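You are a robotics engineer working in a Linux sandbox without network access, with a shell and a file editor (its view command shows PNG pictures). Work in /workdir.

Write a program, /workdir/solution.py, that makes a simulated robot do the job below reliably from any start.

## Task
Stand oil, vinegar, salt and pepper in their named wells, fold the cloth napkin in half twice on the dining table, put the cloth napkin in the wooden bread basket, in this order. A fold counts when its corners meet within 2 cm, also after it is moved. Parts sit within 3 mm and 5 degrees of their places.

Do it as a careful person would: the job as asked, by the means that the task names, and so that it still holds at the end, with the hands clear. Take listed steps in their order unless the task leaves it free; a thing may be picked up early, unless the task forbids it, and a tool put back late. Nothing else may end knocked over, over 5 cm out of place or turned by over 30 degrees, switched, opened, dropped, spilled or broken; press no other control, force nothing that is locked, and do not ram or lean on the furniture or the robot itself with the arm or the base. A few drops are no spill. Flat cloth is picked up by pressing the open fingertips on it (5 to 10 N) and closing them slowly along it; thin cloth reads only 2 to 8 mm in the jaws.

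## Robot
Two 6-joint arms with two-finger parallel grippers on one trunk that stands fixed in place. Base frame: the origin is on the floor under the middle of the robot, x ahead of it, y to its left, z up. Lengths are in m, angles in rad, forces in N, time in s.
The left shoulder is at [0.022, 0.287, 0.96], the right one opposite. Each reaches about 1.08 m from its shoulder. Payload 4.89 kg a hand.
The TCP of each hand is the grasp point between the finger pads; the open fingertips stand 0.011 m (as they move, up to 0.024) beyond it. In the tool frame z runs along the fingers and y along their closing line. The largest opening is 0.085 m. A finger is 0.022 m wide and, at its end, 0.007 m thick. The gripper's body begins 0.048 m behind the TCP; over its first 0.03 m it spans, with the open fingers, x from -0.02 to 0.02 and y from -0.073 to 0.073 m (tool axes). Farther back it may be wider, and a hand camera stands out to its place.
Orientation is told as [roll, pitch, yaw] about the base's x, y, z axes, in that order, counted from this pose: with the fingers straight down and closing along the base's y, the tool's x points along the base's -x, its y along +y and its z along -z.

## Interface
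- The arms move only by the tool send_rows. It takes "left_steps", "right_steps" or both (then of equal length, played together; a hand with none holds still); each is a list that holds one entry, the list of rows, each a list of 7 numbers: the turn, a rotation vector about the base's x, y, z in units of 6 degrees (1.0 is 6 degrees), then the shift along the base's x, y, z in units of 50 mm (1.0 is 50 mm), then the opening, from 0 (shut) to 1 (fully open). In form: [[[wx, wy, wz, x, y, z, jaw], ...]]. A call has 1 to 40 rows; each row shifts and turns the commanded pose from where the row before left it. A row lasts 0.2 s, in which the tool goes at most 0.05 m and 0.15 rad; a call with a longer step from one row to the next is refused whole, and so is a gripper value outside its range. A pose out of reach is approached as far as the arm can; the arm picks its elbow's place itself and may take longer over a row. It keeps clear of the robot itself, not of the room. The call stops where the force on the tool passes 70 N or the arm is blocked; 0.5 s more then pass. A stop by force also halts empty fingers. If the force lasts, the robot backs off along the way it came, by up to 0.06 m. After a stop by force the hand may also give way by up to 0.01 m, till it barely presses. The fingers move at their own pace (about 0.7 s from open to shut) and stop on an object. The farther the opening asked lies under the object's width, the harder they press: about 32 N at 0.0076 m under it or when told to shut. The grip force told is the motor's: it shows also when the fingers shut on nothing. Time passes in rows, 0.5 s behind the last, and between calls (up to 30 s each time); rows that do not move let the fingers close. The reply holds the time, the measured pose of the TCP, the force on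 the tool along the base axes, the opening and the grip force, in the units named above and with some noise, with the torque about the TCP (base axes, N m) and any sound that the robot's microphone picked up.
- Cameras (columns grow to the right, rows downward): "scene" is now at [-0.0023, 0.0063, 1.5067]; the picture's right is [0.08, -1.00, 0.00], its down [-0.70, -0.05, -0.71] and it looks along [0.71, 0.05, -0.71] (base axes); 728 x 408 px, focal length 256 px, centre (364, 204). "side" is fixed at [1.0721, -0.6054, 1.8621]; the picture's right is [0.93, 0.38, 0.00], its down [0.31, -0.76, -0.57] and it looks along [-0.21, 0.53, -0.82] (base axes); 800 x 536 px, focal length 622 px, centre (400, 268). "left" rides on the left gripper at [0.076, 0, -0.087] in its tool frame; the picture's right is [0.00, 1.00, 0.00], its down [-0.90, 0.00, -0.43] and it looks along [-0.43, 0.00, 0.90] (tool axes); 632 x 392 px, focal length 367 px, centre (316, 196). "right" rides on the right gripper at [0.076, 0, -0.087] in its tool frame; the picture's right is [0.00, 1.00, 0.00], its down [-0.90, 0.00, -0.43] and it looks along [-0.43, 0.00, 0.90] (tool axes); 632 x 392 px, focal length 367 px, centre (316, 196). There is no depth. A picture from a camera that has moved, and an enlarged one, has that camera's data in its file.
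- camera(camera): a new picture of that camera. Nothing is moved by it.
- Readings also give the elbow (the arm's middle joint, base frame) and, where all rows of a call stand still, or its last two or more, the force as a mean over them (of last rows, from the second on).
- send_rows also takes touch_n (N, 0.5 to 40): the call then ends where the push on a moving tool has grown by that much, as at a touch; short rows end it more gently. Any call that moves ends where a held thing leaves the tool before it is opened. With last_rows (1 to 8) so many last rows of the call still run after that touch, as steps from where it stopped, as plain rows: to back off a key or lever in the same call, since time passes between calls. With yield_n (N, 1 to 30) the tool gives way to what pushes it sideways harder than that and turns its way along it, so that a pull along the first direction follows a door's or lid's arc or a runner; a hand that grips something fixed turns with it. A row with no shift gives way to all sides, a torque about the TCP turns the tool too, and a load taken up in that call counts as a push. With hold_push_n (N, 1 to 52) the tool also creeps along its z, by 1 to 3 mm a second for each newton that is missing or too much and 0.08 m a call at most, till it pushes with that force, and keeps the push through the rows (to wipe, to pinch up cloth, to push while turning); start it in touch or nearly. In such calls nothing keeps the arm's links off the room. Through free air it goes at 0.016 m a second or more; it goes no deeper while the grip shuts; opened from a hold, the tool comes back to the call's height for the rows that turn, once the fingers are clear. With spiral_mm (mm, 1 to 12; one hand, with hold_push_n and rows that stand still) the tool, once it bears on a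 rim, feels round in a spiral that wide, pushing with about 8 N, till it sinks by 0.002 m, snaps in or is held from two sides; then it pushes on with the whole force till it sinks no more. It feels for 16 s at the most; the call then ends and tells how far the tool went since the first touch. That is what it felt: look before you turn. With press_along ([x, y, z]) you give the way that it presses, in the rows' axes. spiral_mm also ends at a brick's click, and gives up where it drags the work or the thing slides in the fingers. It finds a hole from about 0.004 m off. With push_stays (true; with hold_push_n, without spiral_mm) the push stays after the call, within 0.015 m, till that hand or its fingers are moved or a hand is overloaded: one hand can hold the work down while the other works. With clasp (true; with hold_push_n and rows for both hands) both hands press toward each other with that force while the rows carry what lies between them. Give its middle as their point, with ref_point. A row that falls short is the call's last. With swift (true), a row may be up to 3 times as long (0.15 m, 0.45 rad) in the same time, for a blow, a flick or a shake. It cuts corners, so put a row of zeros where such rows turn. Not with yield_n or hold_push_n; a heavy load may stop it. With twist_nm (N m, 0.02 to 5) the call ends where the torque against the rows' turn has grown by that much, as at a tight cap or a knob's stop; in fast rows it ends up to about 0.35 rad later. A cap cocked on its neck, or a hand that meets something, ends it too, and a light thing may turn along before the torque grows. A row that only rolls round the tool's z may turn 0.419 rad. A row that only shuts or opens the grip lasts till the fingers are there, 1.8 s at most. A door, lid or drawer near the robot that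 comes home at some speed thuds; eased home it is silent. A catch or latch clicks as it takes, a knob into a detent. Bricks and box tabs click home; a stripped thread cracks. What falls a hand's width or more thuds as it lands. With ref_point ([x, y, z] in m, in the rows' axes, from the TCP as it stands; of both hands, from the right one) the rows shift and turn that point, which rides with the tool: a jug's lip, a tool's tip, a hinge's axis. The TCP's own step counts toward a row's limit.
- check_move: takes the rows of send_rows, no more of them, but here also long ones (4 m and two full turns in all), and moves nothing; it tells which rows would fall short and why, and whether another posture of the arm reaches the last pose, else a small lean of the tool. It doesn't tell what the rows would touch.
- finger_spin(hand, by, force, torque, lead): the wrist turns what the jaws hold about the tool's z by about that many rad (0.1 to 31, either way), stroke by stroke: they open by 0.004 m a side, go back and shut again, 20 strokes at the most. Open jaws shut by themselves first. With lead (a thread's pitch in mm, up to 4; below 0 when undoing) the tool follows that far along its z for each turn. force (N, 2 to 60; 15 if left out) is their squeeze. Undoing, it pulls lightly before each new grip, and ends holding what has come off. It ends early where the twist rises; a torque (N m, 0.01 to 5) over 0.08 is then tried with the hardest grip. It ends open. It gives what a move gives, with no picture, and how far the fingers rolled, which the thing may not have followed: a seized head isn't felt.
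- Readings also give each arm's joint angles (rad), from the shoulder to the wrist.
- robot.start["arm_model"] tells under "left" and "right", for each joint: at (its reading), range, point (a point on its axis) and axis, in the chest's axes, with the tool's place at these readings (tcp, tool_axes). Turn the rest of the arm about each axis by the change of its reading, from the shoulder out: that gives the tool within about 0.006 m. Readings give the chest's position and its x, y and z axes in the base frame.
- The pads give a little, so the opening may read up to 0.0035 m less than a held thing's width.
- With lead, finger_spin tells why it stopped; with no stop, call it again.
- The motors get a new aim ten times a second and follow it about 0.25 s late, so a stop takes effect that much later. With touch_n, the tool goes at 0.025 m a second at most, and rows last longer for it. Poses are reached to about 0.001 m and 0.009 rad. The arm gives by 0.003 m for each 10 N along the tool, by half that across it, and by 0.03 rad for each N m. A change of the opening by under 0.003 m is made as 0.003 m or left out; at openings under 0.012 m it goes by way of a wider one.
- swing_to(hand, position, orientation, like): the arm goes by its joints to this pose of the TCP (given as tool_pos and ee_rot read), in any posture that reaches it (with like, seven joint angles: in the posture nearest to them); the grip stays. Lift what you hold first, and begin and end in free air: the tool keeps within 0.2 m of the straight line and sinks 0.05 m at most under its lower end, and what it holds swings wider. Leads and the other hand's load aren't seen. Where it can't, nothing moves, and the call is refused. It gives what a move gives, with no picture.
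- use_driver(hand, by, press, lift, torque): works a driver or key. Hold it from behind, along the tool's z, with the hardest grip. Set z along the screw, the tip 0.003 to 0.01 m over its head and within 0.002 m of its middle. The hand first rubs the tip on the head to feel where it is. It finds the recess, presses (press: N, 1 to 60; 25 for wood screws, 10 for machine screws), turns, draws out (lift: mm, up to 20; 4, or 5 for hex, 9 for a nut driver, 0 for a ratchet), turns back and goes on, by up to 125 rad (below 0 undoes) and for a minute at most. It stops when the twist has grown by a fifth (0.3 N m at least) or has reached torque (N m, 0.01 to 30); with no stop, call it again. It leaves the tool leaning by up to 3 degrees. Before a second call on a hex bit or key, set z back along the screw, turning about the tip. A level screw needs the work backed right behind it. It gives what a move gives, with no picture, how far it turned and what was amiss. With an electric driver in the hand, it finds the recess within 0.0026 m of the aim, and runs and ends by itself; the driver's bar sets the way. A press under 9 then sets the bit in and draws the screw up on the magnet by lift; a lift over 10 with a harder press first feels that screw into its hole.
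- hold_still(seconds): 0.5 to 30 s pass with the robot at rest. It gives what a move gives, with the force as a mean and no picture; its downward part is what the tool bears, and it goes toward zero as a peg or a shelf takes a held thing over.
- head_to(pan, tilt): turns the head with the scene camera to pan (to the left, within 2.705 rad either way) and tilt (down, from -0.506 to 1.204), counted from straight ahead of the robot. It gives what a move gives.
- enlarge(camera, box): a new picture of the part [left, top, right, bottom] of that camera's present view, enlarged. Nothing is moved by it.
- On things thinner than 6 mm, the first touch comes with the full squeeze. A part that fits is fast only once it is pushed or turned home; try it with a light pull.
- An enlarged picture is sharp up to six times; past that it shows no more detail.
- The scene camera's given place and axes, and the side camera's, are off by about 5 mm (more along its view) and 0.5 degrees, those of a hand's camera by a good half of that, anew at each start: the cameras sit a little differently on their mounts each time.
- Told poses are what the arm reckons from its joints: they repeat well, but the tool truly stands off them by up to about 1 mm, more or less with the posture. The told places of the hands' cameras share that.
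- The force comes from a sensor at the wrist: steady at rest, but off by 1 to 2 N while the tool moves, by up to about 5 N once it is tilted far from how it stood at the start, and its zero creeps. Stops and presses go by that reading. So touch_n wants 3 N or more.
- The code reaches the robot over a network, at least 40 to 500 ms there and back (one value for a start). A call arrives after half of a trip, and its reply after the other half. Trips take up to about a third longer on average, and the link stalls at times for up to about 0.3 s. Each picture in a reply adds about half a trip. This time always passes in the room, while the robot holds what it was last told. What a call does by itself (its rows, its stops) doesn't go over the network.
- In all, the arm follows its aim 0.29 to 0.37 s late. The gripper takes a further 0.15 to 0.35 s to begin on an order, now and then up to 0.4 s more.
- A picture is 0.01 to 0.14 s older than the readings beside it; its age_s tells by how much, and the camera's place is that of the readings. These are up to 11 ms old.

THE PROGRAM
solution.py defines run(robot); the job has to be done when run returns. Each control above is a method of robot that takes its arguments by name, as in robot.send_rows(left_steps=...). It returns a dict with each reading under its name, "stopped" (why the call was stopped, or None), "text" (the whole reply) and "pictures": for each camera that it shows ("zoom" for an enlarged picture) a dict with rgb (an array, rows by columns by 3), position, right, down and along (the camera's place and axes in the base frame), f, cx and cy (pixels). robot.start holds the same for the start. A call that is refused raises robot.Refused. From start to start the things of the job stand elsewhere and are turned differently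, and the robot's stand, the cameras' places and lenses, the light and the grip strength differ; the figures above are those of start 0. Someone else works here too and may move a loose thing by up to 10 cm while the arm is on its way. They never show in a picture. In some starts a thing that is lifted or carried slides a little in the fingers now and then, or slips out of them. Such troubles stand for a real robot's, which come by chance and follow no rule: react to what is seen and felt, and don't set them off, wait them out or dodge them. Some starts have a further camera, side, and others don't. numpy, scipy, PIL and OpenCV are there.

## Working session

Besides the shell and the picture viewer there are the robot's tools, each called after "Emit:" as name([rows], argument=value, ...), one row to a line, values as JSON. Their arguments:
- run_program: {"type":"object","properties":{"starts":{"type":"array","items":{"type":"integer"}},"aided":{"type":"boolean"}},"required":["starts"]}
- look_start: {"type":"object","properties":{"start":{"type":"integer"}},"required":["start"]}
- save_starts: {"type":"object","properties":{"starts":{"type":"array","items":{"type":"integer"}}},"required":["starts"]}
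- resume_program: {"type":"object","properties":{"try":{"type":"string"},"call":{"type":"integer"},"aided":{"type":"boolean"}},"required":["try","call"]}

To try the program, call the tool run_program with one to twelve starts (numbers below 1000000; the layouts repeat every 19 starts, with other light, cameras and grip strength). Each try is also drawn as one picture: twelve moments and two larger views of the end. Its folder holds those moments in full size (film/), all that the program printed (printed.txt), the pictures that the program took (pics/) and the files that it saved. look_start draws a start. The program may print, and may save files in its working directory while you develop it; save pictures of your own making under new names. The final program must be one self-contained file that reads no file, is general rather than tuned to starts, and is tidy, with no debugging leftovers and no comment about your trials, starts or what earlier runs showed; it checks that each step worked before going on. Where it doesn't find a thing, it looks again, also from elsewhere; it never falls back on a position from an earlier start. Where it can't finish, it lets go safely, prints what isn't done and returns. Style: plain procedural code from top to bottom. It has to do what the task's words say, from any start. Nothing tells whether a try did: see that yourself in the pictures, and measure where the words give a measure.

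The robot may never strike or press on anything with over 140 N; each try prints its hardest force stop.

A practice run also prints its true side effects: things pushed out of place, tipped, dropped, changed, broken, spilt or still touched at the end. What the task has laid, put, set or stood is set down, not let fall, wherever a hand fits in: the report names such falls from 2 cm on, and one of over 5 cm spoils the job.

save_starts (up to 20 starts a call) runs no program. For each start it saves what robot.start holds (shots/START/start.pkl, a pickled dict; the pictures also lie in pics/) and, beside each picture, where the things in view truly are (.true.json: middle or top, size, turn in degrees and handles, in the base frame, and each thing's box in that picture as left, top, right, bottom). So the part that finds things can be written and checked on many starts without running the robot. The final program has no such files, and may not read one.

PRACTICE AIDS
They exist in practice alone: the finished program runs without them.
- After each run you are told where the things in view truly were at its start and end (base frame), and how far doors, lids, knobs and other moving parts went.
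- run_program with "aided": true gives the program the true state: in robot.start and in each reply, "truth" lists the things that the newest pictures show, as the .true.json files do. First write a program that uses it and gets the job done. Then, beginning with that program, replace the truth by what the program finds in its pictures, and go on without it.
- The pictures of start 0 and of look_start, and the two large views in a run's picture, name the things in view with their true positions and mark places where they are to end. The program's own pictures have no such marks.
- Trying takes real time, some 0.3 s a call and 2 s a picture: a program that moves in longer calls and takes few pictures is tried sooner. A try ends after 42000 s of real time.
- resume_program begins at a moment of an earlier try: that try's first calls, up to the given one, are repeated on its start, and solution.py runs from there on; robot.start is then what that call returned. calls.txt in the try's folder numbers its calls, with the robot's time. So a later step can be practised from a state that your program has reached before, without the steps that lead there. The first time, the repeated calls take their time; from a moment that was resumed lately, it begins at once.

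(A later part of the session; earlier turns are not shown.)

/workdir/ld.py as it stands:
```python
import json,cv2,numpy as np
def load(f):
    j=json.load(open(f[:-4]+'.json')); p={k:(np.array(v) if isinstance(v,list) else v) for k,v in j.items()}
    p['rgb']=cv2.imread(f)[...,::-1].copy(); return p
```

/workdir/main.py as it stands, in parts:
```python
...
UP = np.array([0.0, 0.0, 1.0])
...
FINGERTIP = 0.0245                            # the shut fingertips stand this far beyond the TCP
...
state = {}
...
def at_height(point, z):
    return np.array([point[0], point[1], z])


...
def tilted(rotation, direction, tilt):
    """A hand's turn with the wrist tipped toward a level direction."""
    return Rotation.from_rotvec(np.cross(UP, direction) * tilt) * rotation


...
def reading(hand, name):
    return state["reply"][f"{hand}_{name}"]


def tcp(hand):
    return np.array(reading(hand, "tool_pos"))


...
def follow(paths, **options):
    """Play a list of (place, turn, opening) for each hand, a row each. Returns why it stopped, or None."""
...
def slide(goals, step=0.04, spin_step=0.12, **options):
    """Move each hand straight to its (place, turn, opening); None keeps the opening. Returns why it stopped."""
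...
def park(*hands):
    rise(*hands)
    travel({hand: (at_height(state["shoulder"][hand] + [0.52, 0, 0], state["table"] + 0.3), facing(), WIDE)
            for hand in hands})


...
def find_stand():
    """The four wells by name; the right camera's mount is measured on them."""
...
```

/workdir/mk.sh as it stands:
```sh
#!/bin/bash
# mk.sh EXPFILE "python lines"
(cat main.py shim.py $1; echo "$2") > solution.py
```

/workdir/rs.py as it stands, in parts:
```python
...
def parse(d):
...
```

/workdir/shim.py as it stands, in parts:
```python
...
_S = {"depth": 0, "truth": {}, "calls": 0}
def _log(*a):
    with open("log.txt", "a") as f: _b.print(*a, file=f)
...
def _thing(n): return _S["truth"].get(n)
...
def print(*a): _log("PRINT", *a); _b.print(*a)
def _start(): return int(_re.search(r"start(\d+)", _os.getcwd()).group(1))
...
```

```bash
cd /workdir; python3 rs.py 036; grep -l right_bottle runs/036_*/log.txt
```

```text
1007 t4l4m0s0p0 |1 2,-4 -1,-4 ^22 |2 5,-4 2,5 6,3 ^21 M9 |3 3,-6 3,2 6,0 ^29 M8 | p1.9/1.9 h1.9/1.9 p2.4 h2.4 p2.9 h2.9 | OK 1995
1008 t4l4m0s0p0 |1 2,-6 2,-5 ^14 |2 4,-6 1,2 2,1 ^22 M8 |3 5,-9 5,-2 0,-16 ^30 M16 | p2.0/1.5 h2.0/1.5 p2.7 h2.7 p2.7 h2.7 | OK 2056
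1009 t4l4m0s0p0 |1 1,-5 -1,-5 ^12 |2 6,-4 -5,0 -1,0 ^16 M11 |3 5,-4 -9,0 -4,-3 ^32 M14 | p2.0/2.0 h2.0/2.0 p2.5 h2.5 p2.7 h2.7 | OK 2553
1010 t5l4m0s1p0 |1 1,-5 -1,-5 ^12 |2 2,-5 0,5 2,4 ^21 M11 |3 2,-7 -5,-2 -13,-11 ^26 M17 | p2.0/1.5 h2.0/1.5 p2.5 h2.5 p3.2 h3.2 | OK 2164
1011 t6l4m0s2p0 |1 2,-4 0,-4 ^14 |2 2,-5 -2,4 2,4 ^18 M10 |3 2,-9 3,4 2,-11 ^28 M15 | p1.9/1.9 h1.9/1.9 p3.2 h2.9 p5.1 h4.8 | OK 2376
1012 t4l4m0s0p0 |1 1,-5 0,-5 ^13 |2 4,-4 1,6 8,12 ^17 M17 |3 5,-4 -12,0 -6,1 ^28 M17 | p1.9/1.9 h1.9/1.9 p2.4 h2.4 p3.2 h3.2 | OK 1962
1013 t4l4m0s0p1 |1 3,-8 2,-3 ^11 |2 5,-8 -2,0 5,8 ^18 M16 |3 5,-6 -6,-3 -5,-2 ^27 M11 | p1.9/1.9 h1.9/1.9 p2.4 h2.4 p3.2 h3.2 | OK 2129
1014 t5l4m0s0p0 |1 1,-5 -1,-5 ^13 |2 4,-7 -1,1 2,1 ^17 M9 |3 4,-5 -5,-1 -10,-7 ^27 M14 | p1.7/1.7 h1.7/1.7 p2.5 h2.5 p2.8 h2.8 | OK 2032
1015 t7l4m0s0p0 |1 -1,-5 -2,-5 ^14 |2 0,-6 -3,20 4,27 ^26 M33 |3 1,-6 -3,1 -5,-6 ^38 M8 | p2.1/2.1 h2.1/2.1 p2.8 h2.3 p3.7 h3.7 | OK 2201
1016 t5l6m0s1p0 |1 3,-4 -1,-4 ^17 |2 10,-1 3,6 6,4 ^18 M10 |3 3,-6 -4,1 -2,-4 ^32 M10 | p1.6/1.6 h1.6/1.6 p2.3 h2.3 p2.9 h2.9 | OK 3095
1017 t4l4m0s0p0 |1 2,-4 -1,-4 ^15 |2 3,-4 -4,4 -2,2 ^17 M11 |3 1,-6 -3,6 -24,2 ^28 M26 | p2.1/2.1 h2.1/2.1 p2.9 h2.5 p2.9 h2.9 | OK 2149
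1023 t5l4m0s0p1 |1 2,-4 -1,-4 ^14 |2 3,-4 -8,1 -4,1 ^22 M12 |3 4,-6 -2,1 -4,-14 ^27 M16 | p2.1/2.1 h2.1/2.1 p3.1 h2.9 p6.5 h6.5 | OK 2434
runs/036_start1016/log.txt
```

```bash
cd /workdir && python3 q.py 032 | cut -c1-220; cat q.py | head -30; python3 tops.py 036 23 6 2>&1 | tail -2
```

```text
692 0.038 -0.001 | 2 4,-6 1,4 5,3 ^15 M10 |h 7,4,-5 5,22,1 6,28,-5 |3 5,-3 5,6 7,2 ^31 M9 | 2.0! 2.0! 6.9>2.8! 7.1>3.2 
693 0.046 -0.001 | 2 2,-5 -2,5 2,5 ^16 M12 |h 6,6,-9 5,11,4 4,18,-3 |3 2,-9 1,5 2,0 ^29 M14 | 2.1 1.8 4.6>2.4 4.6>3.2 
694 0.038 0.001 | 2 2,-5 -2,5 1,5 ^18 M12 |h 4,21,-8 4,23,5 -1,22,-4 |3 2,-5 0,7 0,3 ^27 M13 | 2.0! 2.0! 2.4 7.2>5.2'' 
695 0.046 0.001 | 2 2,-5 -5,5 0,5 ^18 M12 |h 11,17,-7 3,34,3 0,41,-2 |3 1,-8 6,9 4,4 ^28 M17 | 2.0! 2.0! 2.7 6.6>5.1'' 
696 0.038 -0.001 | 2 4,-4 -7,3 -4,2 ^20 M13 |h 6,9,-5 -6,11,-1 -4,11,-6 |3 5,-4 -6,2 -6,-2 ^32 M13 | 1.9! 1.9! 2.5 2.8 
697 0.046 -0.001 | 2 4,-4 -7,3 -3,3 ^15 M13 |h 10,12,-4 1,12,2 1,13,-2 |3 5,-3 -5,3 0,2 ^29 M12 | 1.9 1.6 3.2! 2.9 
698 0.038 0.001 | 2 2,-5 -10,2 -7,2 ^16 M14 |h 1,14,-5 -7,10,2 -12,10,-6 |3 2,-4 -9,4 -9,0 ^27 M14 | 2.1! 2.1! 2.3 6.3>3.2' 
699 0.046 0.001 | 2 4,-6 1,10 5,12 ^15 M18 |h 4,9,-8 2,11,7 -6,15,-4 |3 3,-5 0,10 -2,2 ^27 M15 | 2.0! 2.0! 2.7! 5.9>3.5'' 
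701 0.038 -0.001 | 2 8,-3 6,7 10,6 ^17 M12 |h 6,7,-8 4,9,-2 14,20,-9 |3 5,-6 2,3 4,-5 ^28 M9 | 2.1 1.6 6.4>2.3 5.3>2.3 
702 0.046 -0.001 | 2 4,-4 -3,4 3,6 ^18 M11 |h 3,5,-8 -3,8,-3 -2,8,-6 |3 3,-6 -2,2 0,0 ^29 M9 | 2.0! 2.0! 6.4>2.4' 7.6>5.2'' 
703 0.038 0.001 | 2 2,-5 4,9 9,13 ^19 M19 |h 7,20,-8 3,32,-3 8,35,-7 |3 3,-7 -2,-4 1,-7 ^28 M9 | 2.0! 2.0! 6.5>3.2 4.3>3.2 
704 0.046 0.001 | 2 2,-5 -8,3 -4,2 ^17 M13 |h 5,18,-8 -4,31,1 -8,34,-6 |3 2,-6 1,9 -6,3 ^27 M15 | 2.0! 2.0 2.7! 6.8>4.0'' 
import sys,glob,rs,re
for run in sys.argv[1:]:
  for d in sorted(glob.glob(f'runs/{run}_*'),key=lambda d:int(d.split('start')[1])):
    r=rs.parse(d); L=open(d+'/log.txt').read().split('\n')
    print(r['start'],' '.join(f'{v}' for k,v in r['par']['P'].items() if k in r["par"]["P"].get("show",k).split() and k!='show'),'|',' |'.join(l[3:] for l in L if l.startswith('PH')),'|',' '.join(l[3:] for l in L if l.startswith('TI')),r['end'])
```

View /workdir/my/a.png

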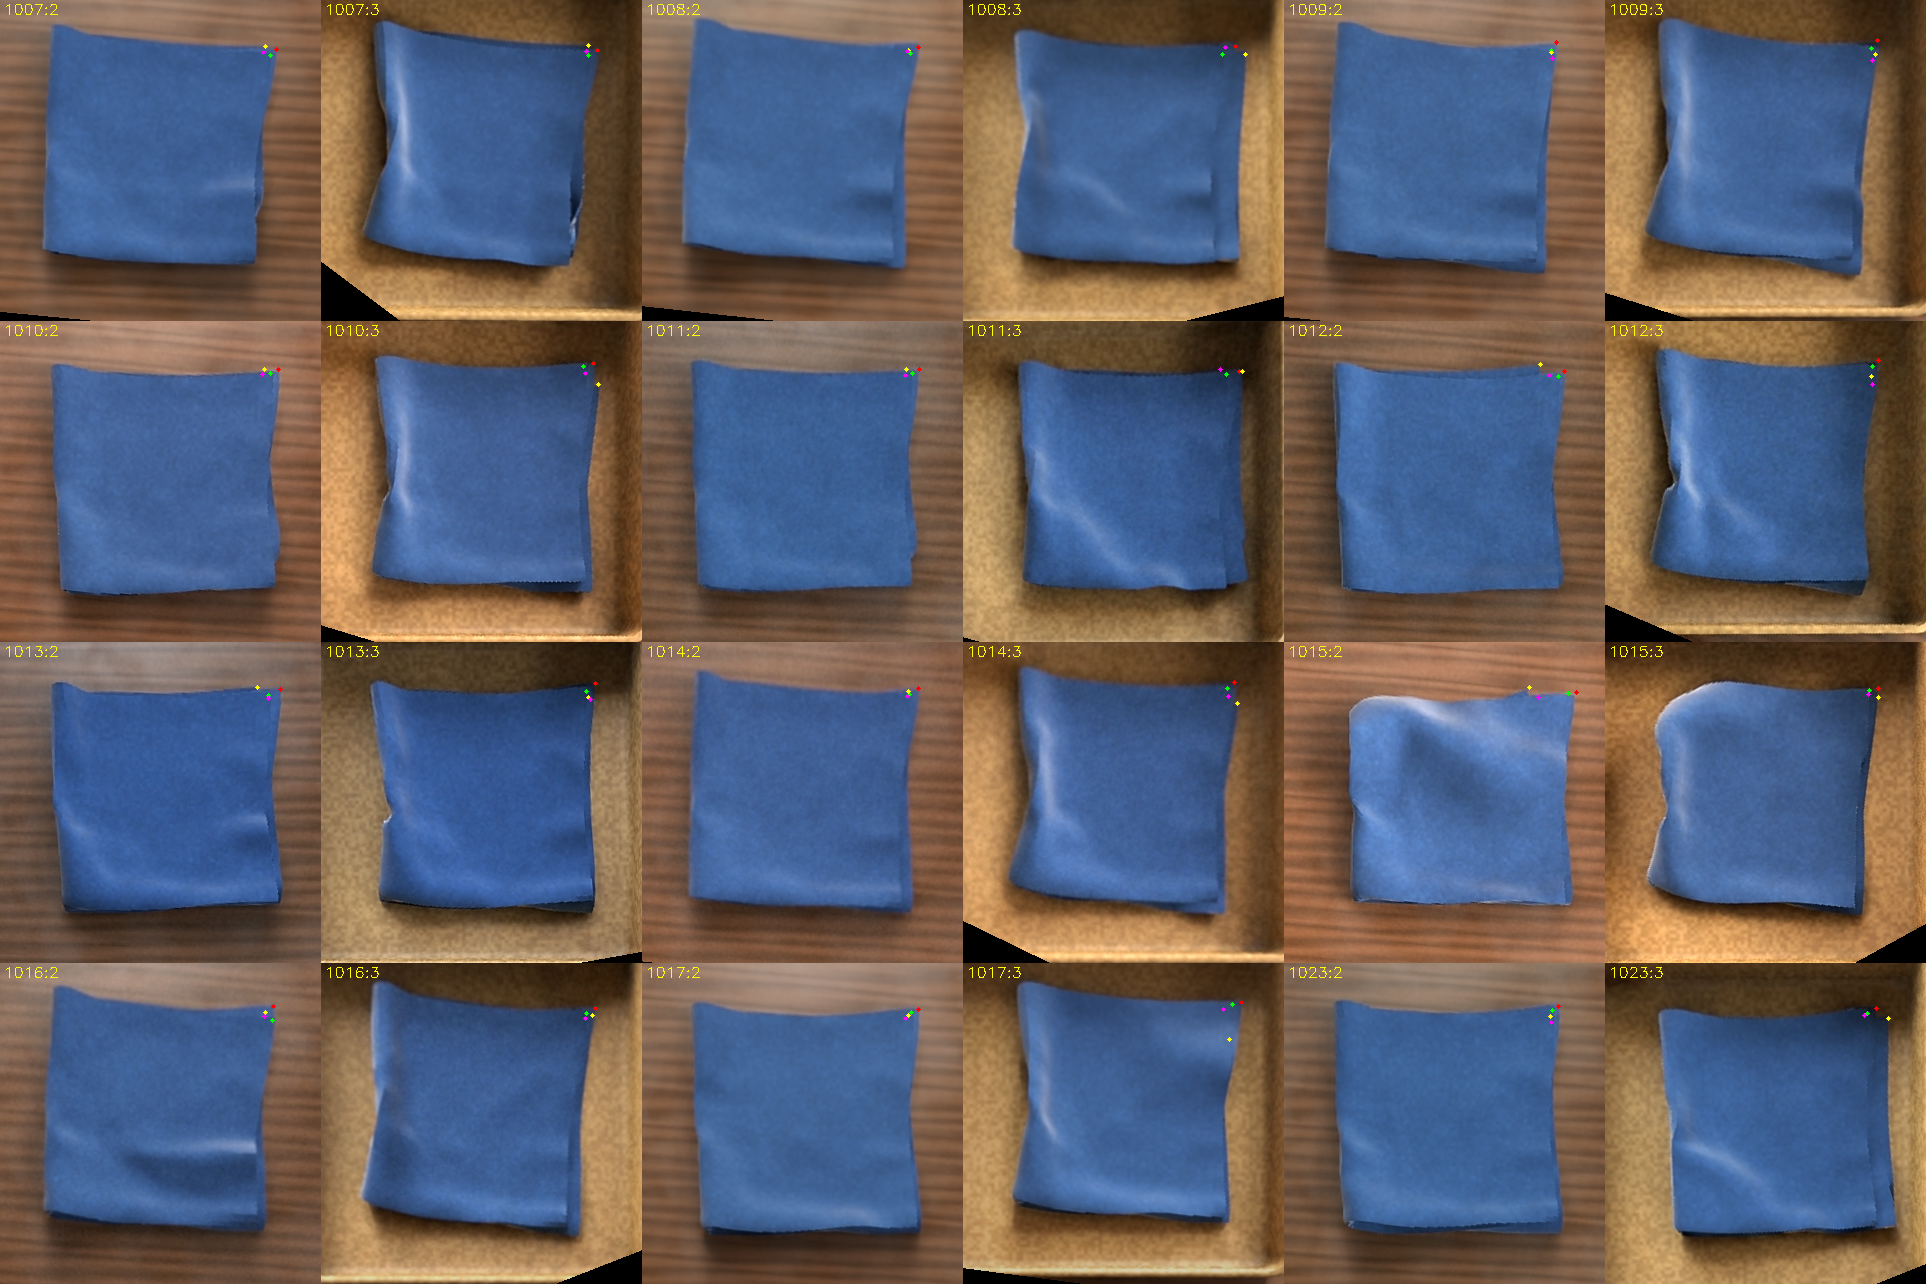

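```bash
cd /workdir && cat expq.py; tail -3 runs/032_start692/solution.py | cut -c1-700; cat expc.py
```

```text
def _corners():
    for cam in ("scene", "right", "left"):
        _S["truth"].pop("cloth napkin", None)
        state["robot"].camera(camera=cam); o = _thing("cloth napkin")
        if o and "own_corners" in o: return np.array(o["own_corners"]), o["top_z"]
def _phase(tag, yaw):
    c, top = _corners(); ax = np.array([heading(yaw), heading(yaw + np.pi / 2), UP]); q = (c - c[1]) @ ax.T * 1000
    k = 3 if tag == "h" else 2
    _log("PH", tag, " ".join(",".join("%d" % x for x in q[i, :k].round()) for i in (0, 3, 2)), *(["^%d" % round(top * 1000 - 750), "M%d" % round(max(np.linalg.norm(a - b) for a in q for b in q))] if k == 2 else []))
    return c
def _run(robot):
    start = robot.start; n = _start(); P = _par(n); _log("PAR", dict(P=P)); rng = np.random.default_rng(n)
    state.update(robot=robot, reply=start, table=.75, done=[], opening=dict.fromkeys(HANDS, WIDE), mount={h: np.zeros(6) for h in HANDS},
                 shoulder={"left": np.array([.06, .42, .96]), "right": np.array([.06, -.42, .96])})
    t = start["truth"]; o = [o for o in (t["things"] if isinstance(t, dict) else t) if "basket" in o["name"]][0]
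    _S["basket"] = (at_height(o.get("centre", o.get("top")), .754), np.radians((o["yaw"] + 45) % 90 - 45))
    c = np.array([[.686, -.125, .751], [.985, -.085, .751], [.952, .217, .751], [.651, .177, .751]]) + level(rng.normal(0, .0007, (4, 3)))
    ahead, spots = side_grips(c); width = .302; hang = (width - FIRST_PINCH) / 2
    if tcp("left")[1] < .15: travel({"left": (np.array([.62, .25, 1.05]), facing(), WIDE)})
    travel({hand: (spot + UP * .16, rotation, FIRST_PINCH) for hand, (spot, rotation) in spots.items()})
    pinch(spots, FIRST_PINCH); hoist(spots, hang + .02, .02)
    lay_down({hand: (at_height(spot - ahead * 0.12, .75), rotation) for hand, (spot, rotation) in spots.items()}, -ahead, [(0.18, hang + 0.022, 0.3), (0, 0.01, 0.55)], 0.025)
    slide({"right": (np.array([.56, .0, .86]), facing(.15, .9), WIDE) if P.get("peek") else (np.array([.58, -.35, 1.0]), facing(), WIDE), "left": (np.array([.72, .12, .93]), facing(.1), WIDE)})
    _S["peek"] = P.get("peek")
    c, _ = _corners(); left = unit(level(c[2] + c[3] - c[0] - c[1])); ahead = np.cross(left, UP); yaw = bearing(ahead)
    middle = at_height(c.mean(0) - ahead * .072, .75) + level(rng.normal(0, .0007, 3))
    hang = (width - P["w"]) / 2 + 0.013; rotation = facing(yaw + P["skew"])
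    spots = {"left": (middle + left * P["shift"] + ahead * P["du"], rotation)}
    _fold2(P, spots, middle, ahead, left, yaw, hang, rotation)
    c = _phase("2", yaw)
    _, middle, half = measure_square(at_height(c.mean(0) - ahead * .07 + left * .07, .75), left, width)
    if P.get("carry", 1):
        floor = np.array(_thing("wooden bread basket").get("centre", [0, 0, 0])) if 0 else None
        _carry(P, at_height(middle, .75), left, half, yaw)
    _log("PRINT", "")
def _fold2(P, spots, middle, ahead, left, yaw, hang, rotation):
    pinch(spots, P["w"], closing=np.linspace(1, 0, P["rows"] + 1)[1:])
    if P["up"]: regrip("left", P["up"]); tighten("left")
    hang += P["up"] - .008
    hoist(spots, hang + 0.035, 0.02); d = P["drag"]
    profile = [(0.18 + d, hang + 0.03, 0.15), (0.125 + d, hang - 0.015, 0.25), (d, 0.016, 0.5), (0, 0.012, 0.5)]
    lay_down({"left": (middle + left * 0.08 + ahead * P["du"], rotation)}, left, profile, 0.035)
    _peek("c", middle + left * .03, .12)
def _carry(P, middle, spine, half, yaw):
    w, inset, tilt = P.get("cw", .038), P.get("inset", -.004), P.get("ct", 0)
    spots = {"left": (middle + spine * (half - w / 2 - inset + FINGERTIP * tilt), Rotation.from_rotvec(np.cross(UP, spine) * tilt) * facing(yaw))}
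    pinch(spots, w, -spine * w / 2 * P.get("drift", 1), (0.85, 0.7, 0.55, 0.4, 0.25, 0.1, 0, 0, 0)); _peek("d", middle + spine * .03, .1)
    hang = .15 - inset - w
    hoist({"left": (None, facing(yaw))}, hang + .059, 0.025); _phase("h", yaw)
    floor, yaw = _S["basket"]; spine = heading(yaw + np.pi / 2)
    profile = [(hang + .049, hang + .054, 0), (hang + .027, hang + .004, 0), (hang / 2, hang / 2 + .002, 0.125), (0, 0.012, 0.25)]
    lay_down({"left": (floor + spine * (hang - .076), facing(yaw))}, spine, profile, P.get("csw", 0.012))
    _phase("3", yaw)
    if P.get("peek"): look_at("left", floor, .3, 0, .1)
def _tight(hand, _f=tighten):
    a = reading(hand, "grip_width"); n = _S["calls"]; _f(hand)
    _log("TI", "%.1f" % (a * 1000) + (">%.1f" % (reading(hand, "grip_width") * 1000) + "'" * (_S["calls"] - n - 1) if _S["calls"] > n else "") + ("!" if reading(hand, "grasp_force") < 18 else ""))
tighten = _tight
def _k(n):
    """index among usable starts (layouts 6 and 16 left out), mod 12"""
    return sum(m % 19 not in (6, 16) for m in range(625, n)) % 12
def _peek(tag, at, half):
    if not _S.get("peek"): return
    for cam in ("right",):
        if cam == "side":
            if "side" not in state["robot"].start["pictures"]: continue
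            p = state["robot"].start["pictures"]["side"]
        else: p = _S.get("rp") or _S.setdefault("rp", state["robot"].camera(camera="right")["pictures"]["right"])
        l = np.array([p["right"], p["down"], p["along"]]) @ (at - np.array(p["position"])); u, v = p["cx"] + p["f"] * l[0] / l[2], p["cy"] + p["f"] * l[1] / l[2]; r = p["f"] * half / l[2]
        H, W = np.shape(p["rgb"])[:2]
        try: z = state["robot"].enlarge(camera=cam, box=[int(max(u - r, 0)), int(max(v - r * .75, 0)), int(min(u + r, W)), int(min(v + r * .75, H))])["pictures"]["zoom"]
        except Exception as e: _log("PEEK", e); continue
        im = np.array(z["rgb"], np.uint8)[..., ::-1]
        cv2.imwrite(f"peek_{tag}_{cam}.png", im[::-1, ::-1] if cam == "right" else im)
def _par(n):
    k=_k(n); cw,ct=[(.038,.12),(.046,.12)][k%2]
    return dict(du=0,up=0,cw=cw,inset=-.004,ct=ct,csw=.012 if cw<.04 else .018,rows=4,w=.065,skew=.028,shift=[-.001,.001][k//2%2],drag=.06,peek=1,show="shift cw")
def _setup(n):
    global stand_bottles
    stand_bottles = lambda: (find_stand(), park("right"), {})[2]
```

```bash
cd /workdir && cat > expr.py <<'E'
def _corners():
    for cam in ("scene", "left"):
        _S["truth"].pop("cloth napkin", None)
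        state["robot"].camera(camera=cam); o = _thing("cloth napkin")
        if o and "own_corners" in o: return np.array(o["own_corners"]), o["top_z"]
def _phase(tag, direction):
    c, top = _corners(); ax = np.array([np.cross(direction, UP), direction]); q = (c - c[1]) @ ax.T * 1000
    _log("PH", tag, *["%d" % x for x in q[[0, 3, 2]].ravel().round()], round(max(np.linalg.norm(a - b) for a in q for b in q)))
def _lay(end, rotation, direction, profile, step=.012, extra=()):
    profile = np.array(profile)[::-1]; u = np.cross(direction, UP)
    def pose(before, more=0):
        height, tilt, lat = (np.interp(before, profile[:, 0], profile[:, c]) for c in (1, 2, 3))
        r = tilted(rotation, direction, tilt)
        return end - direction * before + UP * height + u * (lat + more) + r.apply(UP) * FINGERTIP, r, 0.0
    befores = [profile[-1, 0], *np.arange(0, profile[-1, 0], step)[::-1]]
    slide({"left": pose(befores[0])}, 0.02, 0.08)
    follow({"left": [pose(b) for b in befores] + [pose(0, m) for m in extra]})
    return [pose(b) for b in befores[::-2] + befores[:1]]
_ld = lay_down
def lay_down(ends, direction, profile, sweep):
    if "second fold" not in state["done"]: return _ld(ends, direction, profile, sweep)
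    end, rotation = ends["left"]; H = profile[0][0] - .049; V = _variants(H); names = list(V); n = _start()
    names = list(np.random.default_rng(n).permutation(names))
    for name in names:
        back = _lay(end, rotation, direction, *V[name]); _phase(name, direction)
        slide({"left": (at_height(tcp("left") - direction * .06, state["table"] + FINGERTIP + H + .06), rotation, 0.0)}, 0.025)
        _log("W", reading("left", "grip_width"))
    _ld(ends, direction, profile, sweep)
def _setup(n):
    global stand_bottles
    stand_bottles = lambda workplace: (find_stand(), park("right"), {})[2]
E
cat > v1.py <<'E'
def _variants(H):
    def P(l0=0, l1=0, l2=0, l3=0):
        return [(H + .049, H + .054, 0, l0), (H + .027, H + .004, 0, l0), (H - .015, H * .75 + .002, .06, l1), (H / 2, H / 2, .125, l2), (0, .012, .25, l3)]
    def K(l0=0, l2=0, l3=0):
        return [(H + .049, H + .054, 0, l0), (H + .027, H + .004, 0, l0), (.032, .014, .25, l2), (0, .008, .25, l3)]
    return {"A": (P(),), "B": (P(.02, .014, .008, 0),), "C": (P(.02, 0, 0, 0),), "D": (P(.01, .01, .01, -.015),),
            "F": (P(), .012, (.007, .014, .007, 0, -.007, -.014, -.007, 0)), "K": (K(),), "L": (K(.018, .005, -.005),), "E": (P(-.02, -.014, -.008, 0),)}
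E
cat > r.py <<'E'
import sys,glob,numpy as np,rs
R={}
for run in sys.argv[1:]:
  for d in sorted(glob.glob(f'runs/{run}_*'),key=lambda d:int(d.split('start')[1])):
    r=rs.parse(d); P=[l.split()[1:] for l in open(d+'/log.txt') if l.startswith('PH')]
    if '2' not in r['gap']: continue
    q,_=rs.uv(r,'2'); t=(q[[0,3,2]]-q[1]).ravel()
    print(r['start'],' '.join(f'{p[0]}{p[5]},{p[6]}' for p in P))
    for p in P: R.setdefault(p[0],[]).append(np.r_[np.array(p[1:7],float)-t,float(p[7])])
np.set_printoptions(precision=1,suppress=True,linewidth=200)
for k in sorted(R): a=np.array(R[k]); print(k,len(a),'mean',a.mean(0),'sd',a.std(0),'maxM',np.sort(a[:,6])[-3:])
E
cat v1.py >> expr.py; ./mk.sh expr.py ""; python3 -c "import solution"
```

```text
(no output)
```

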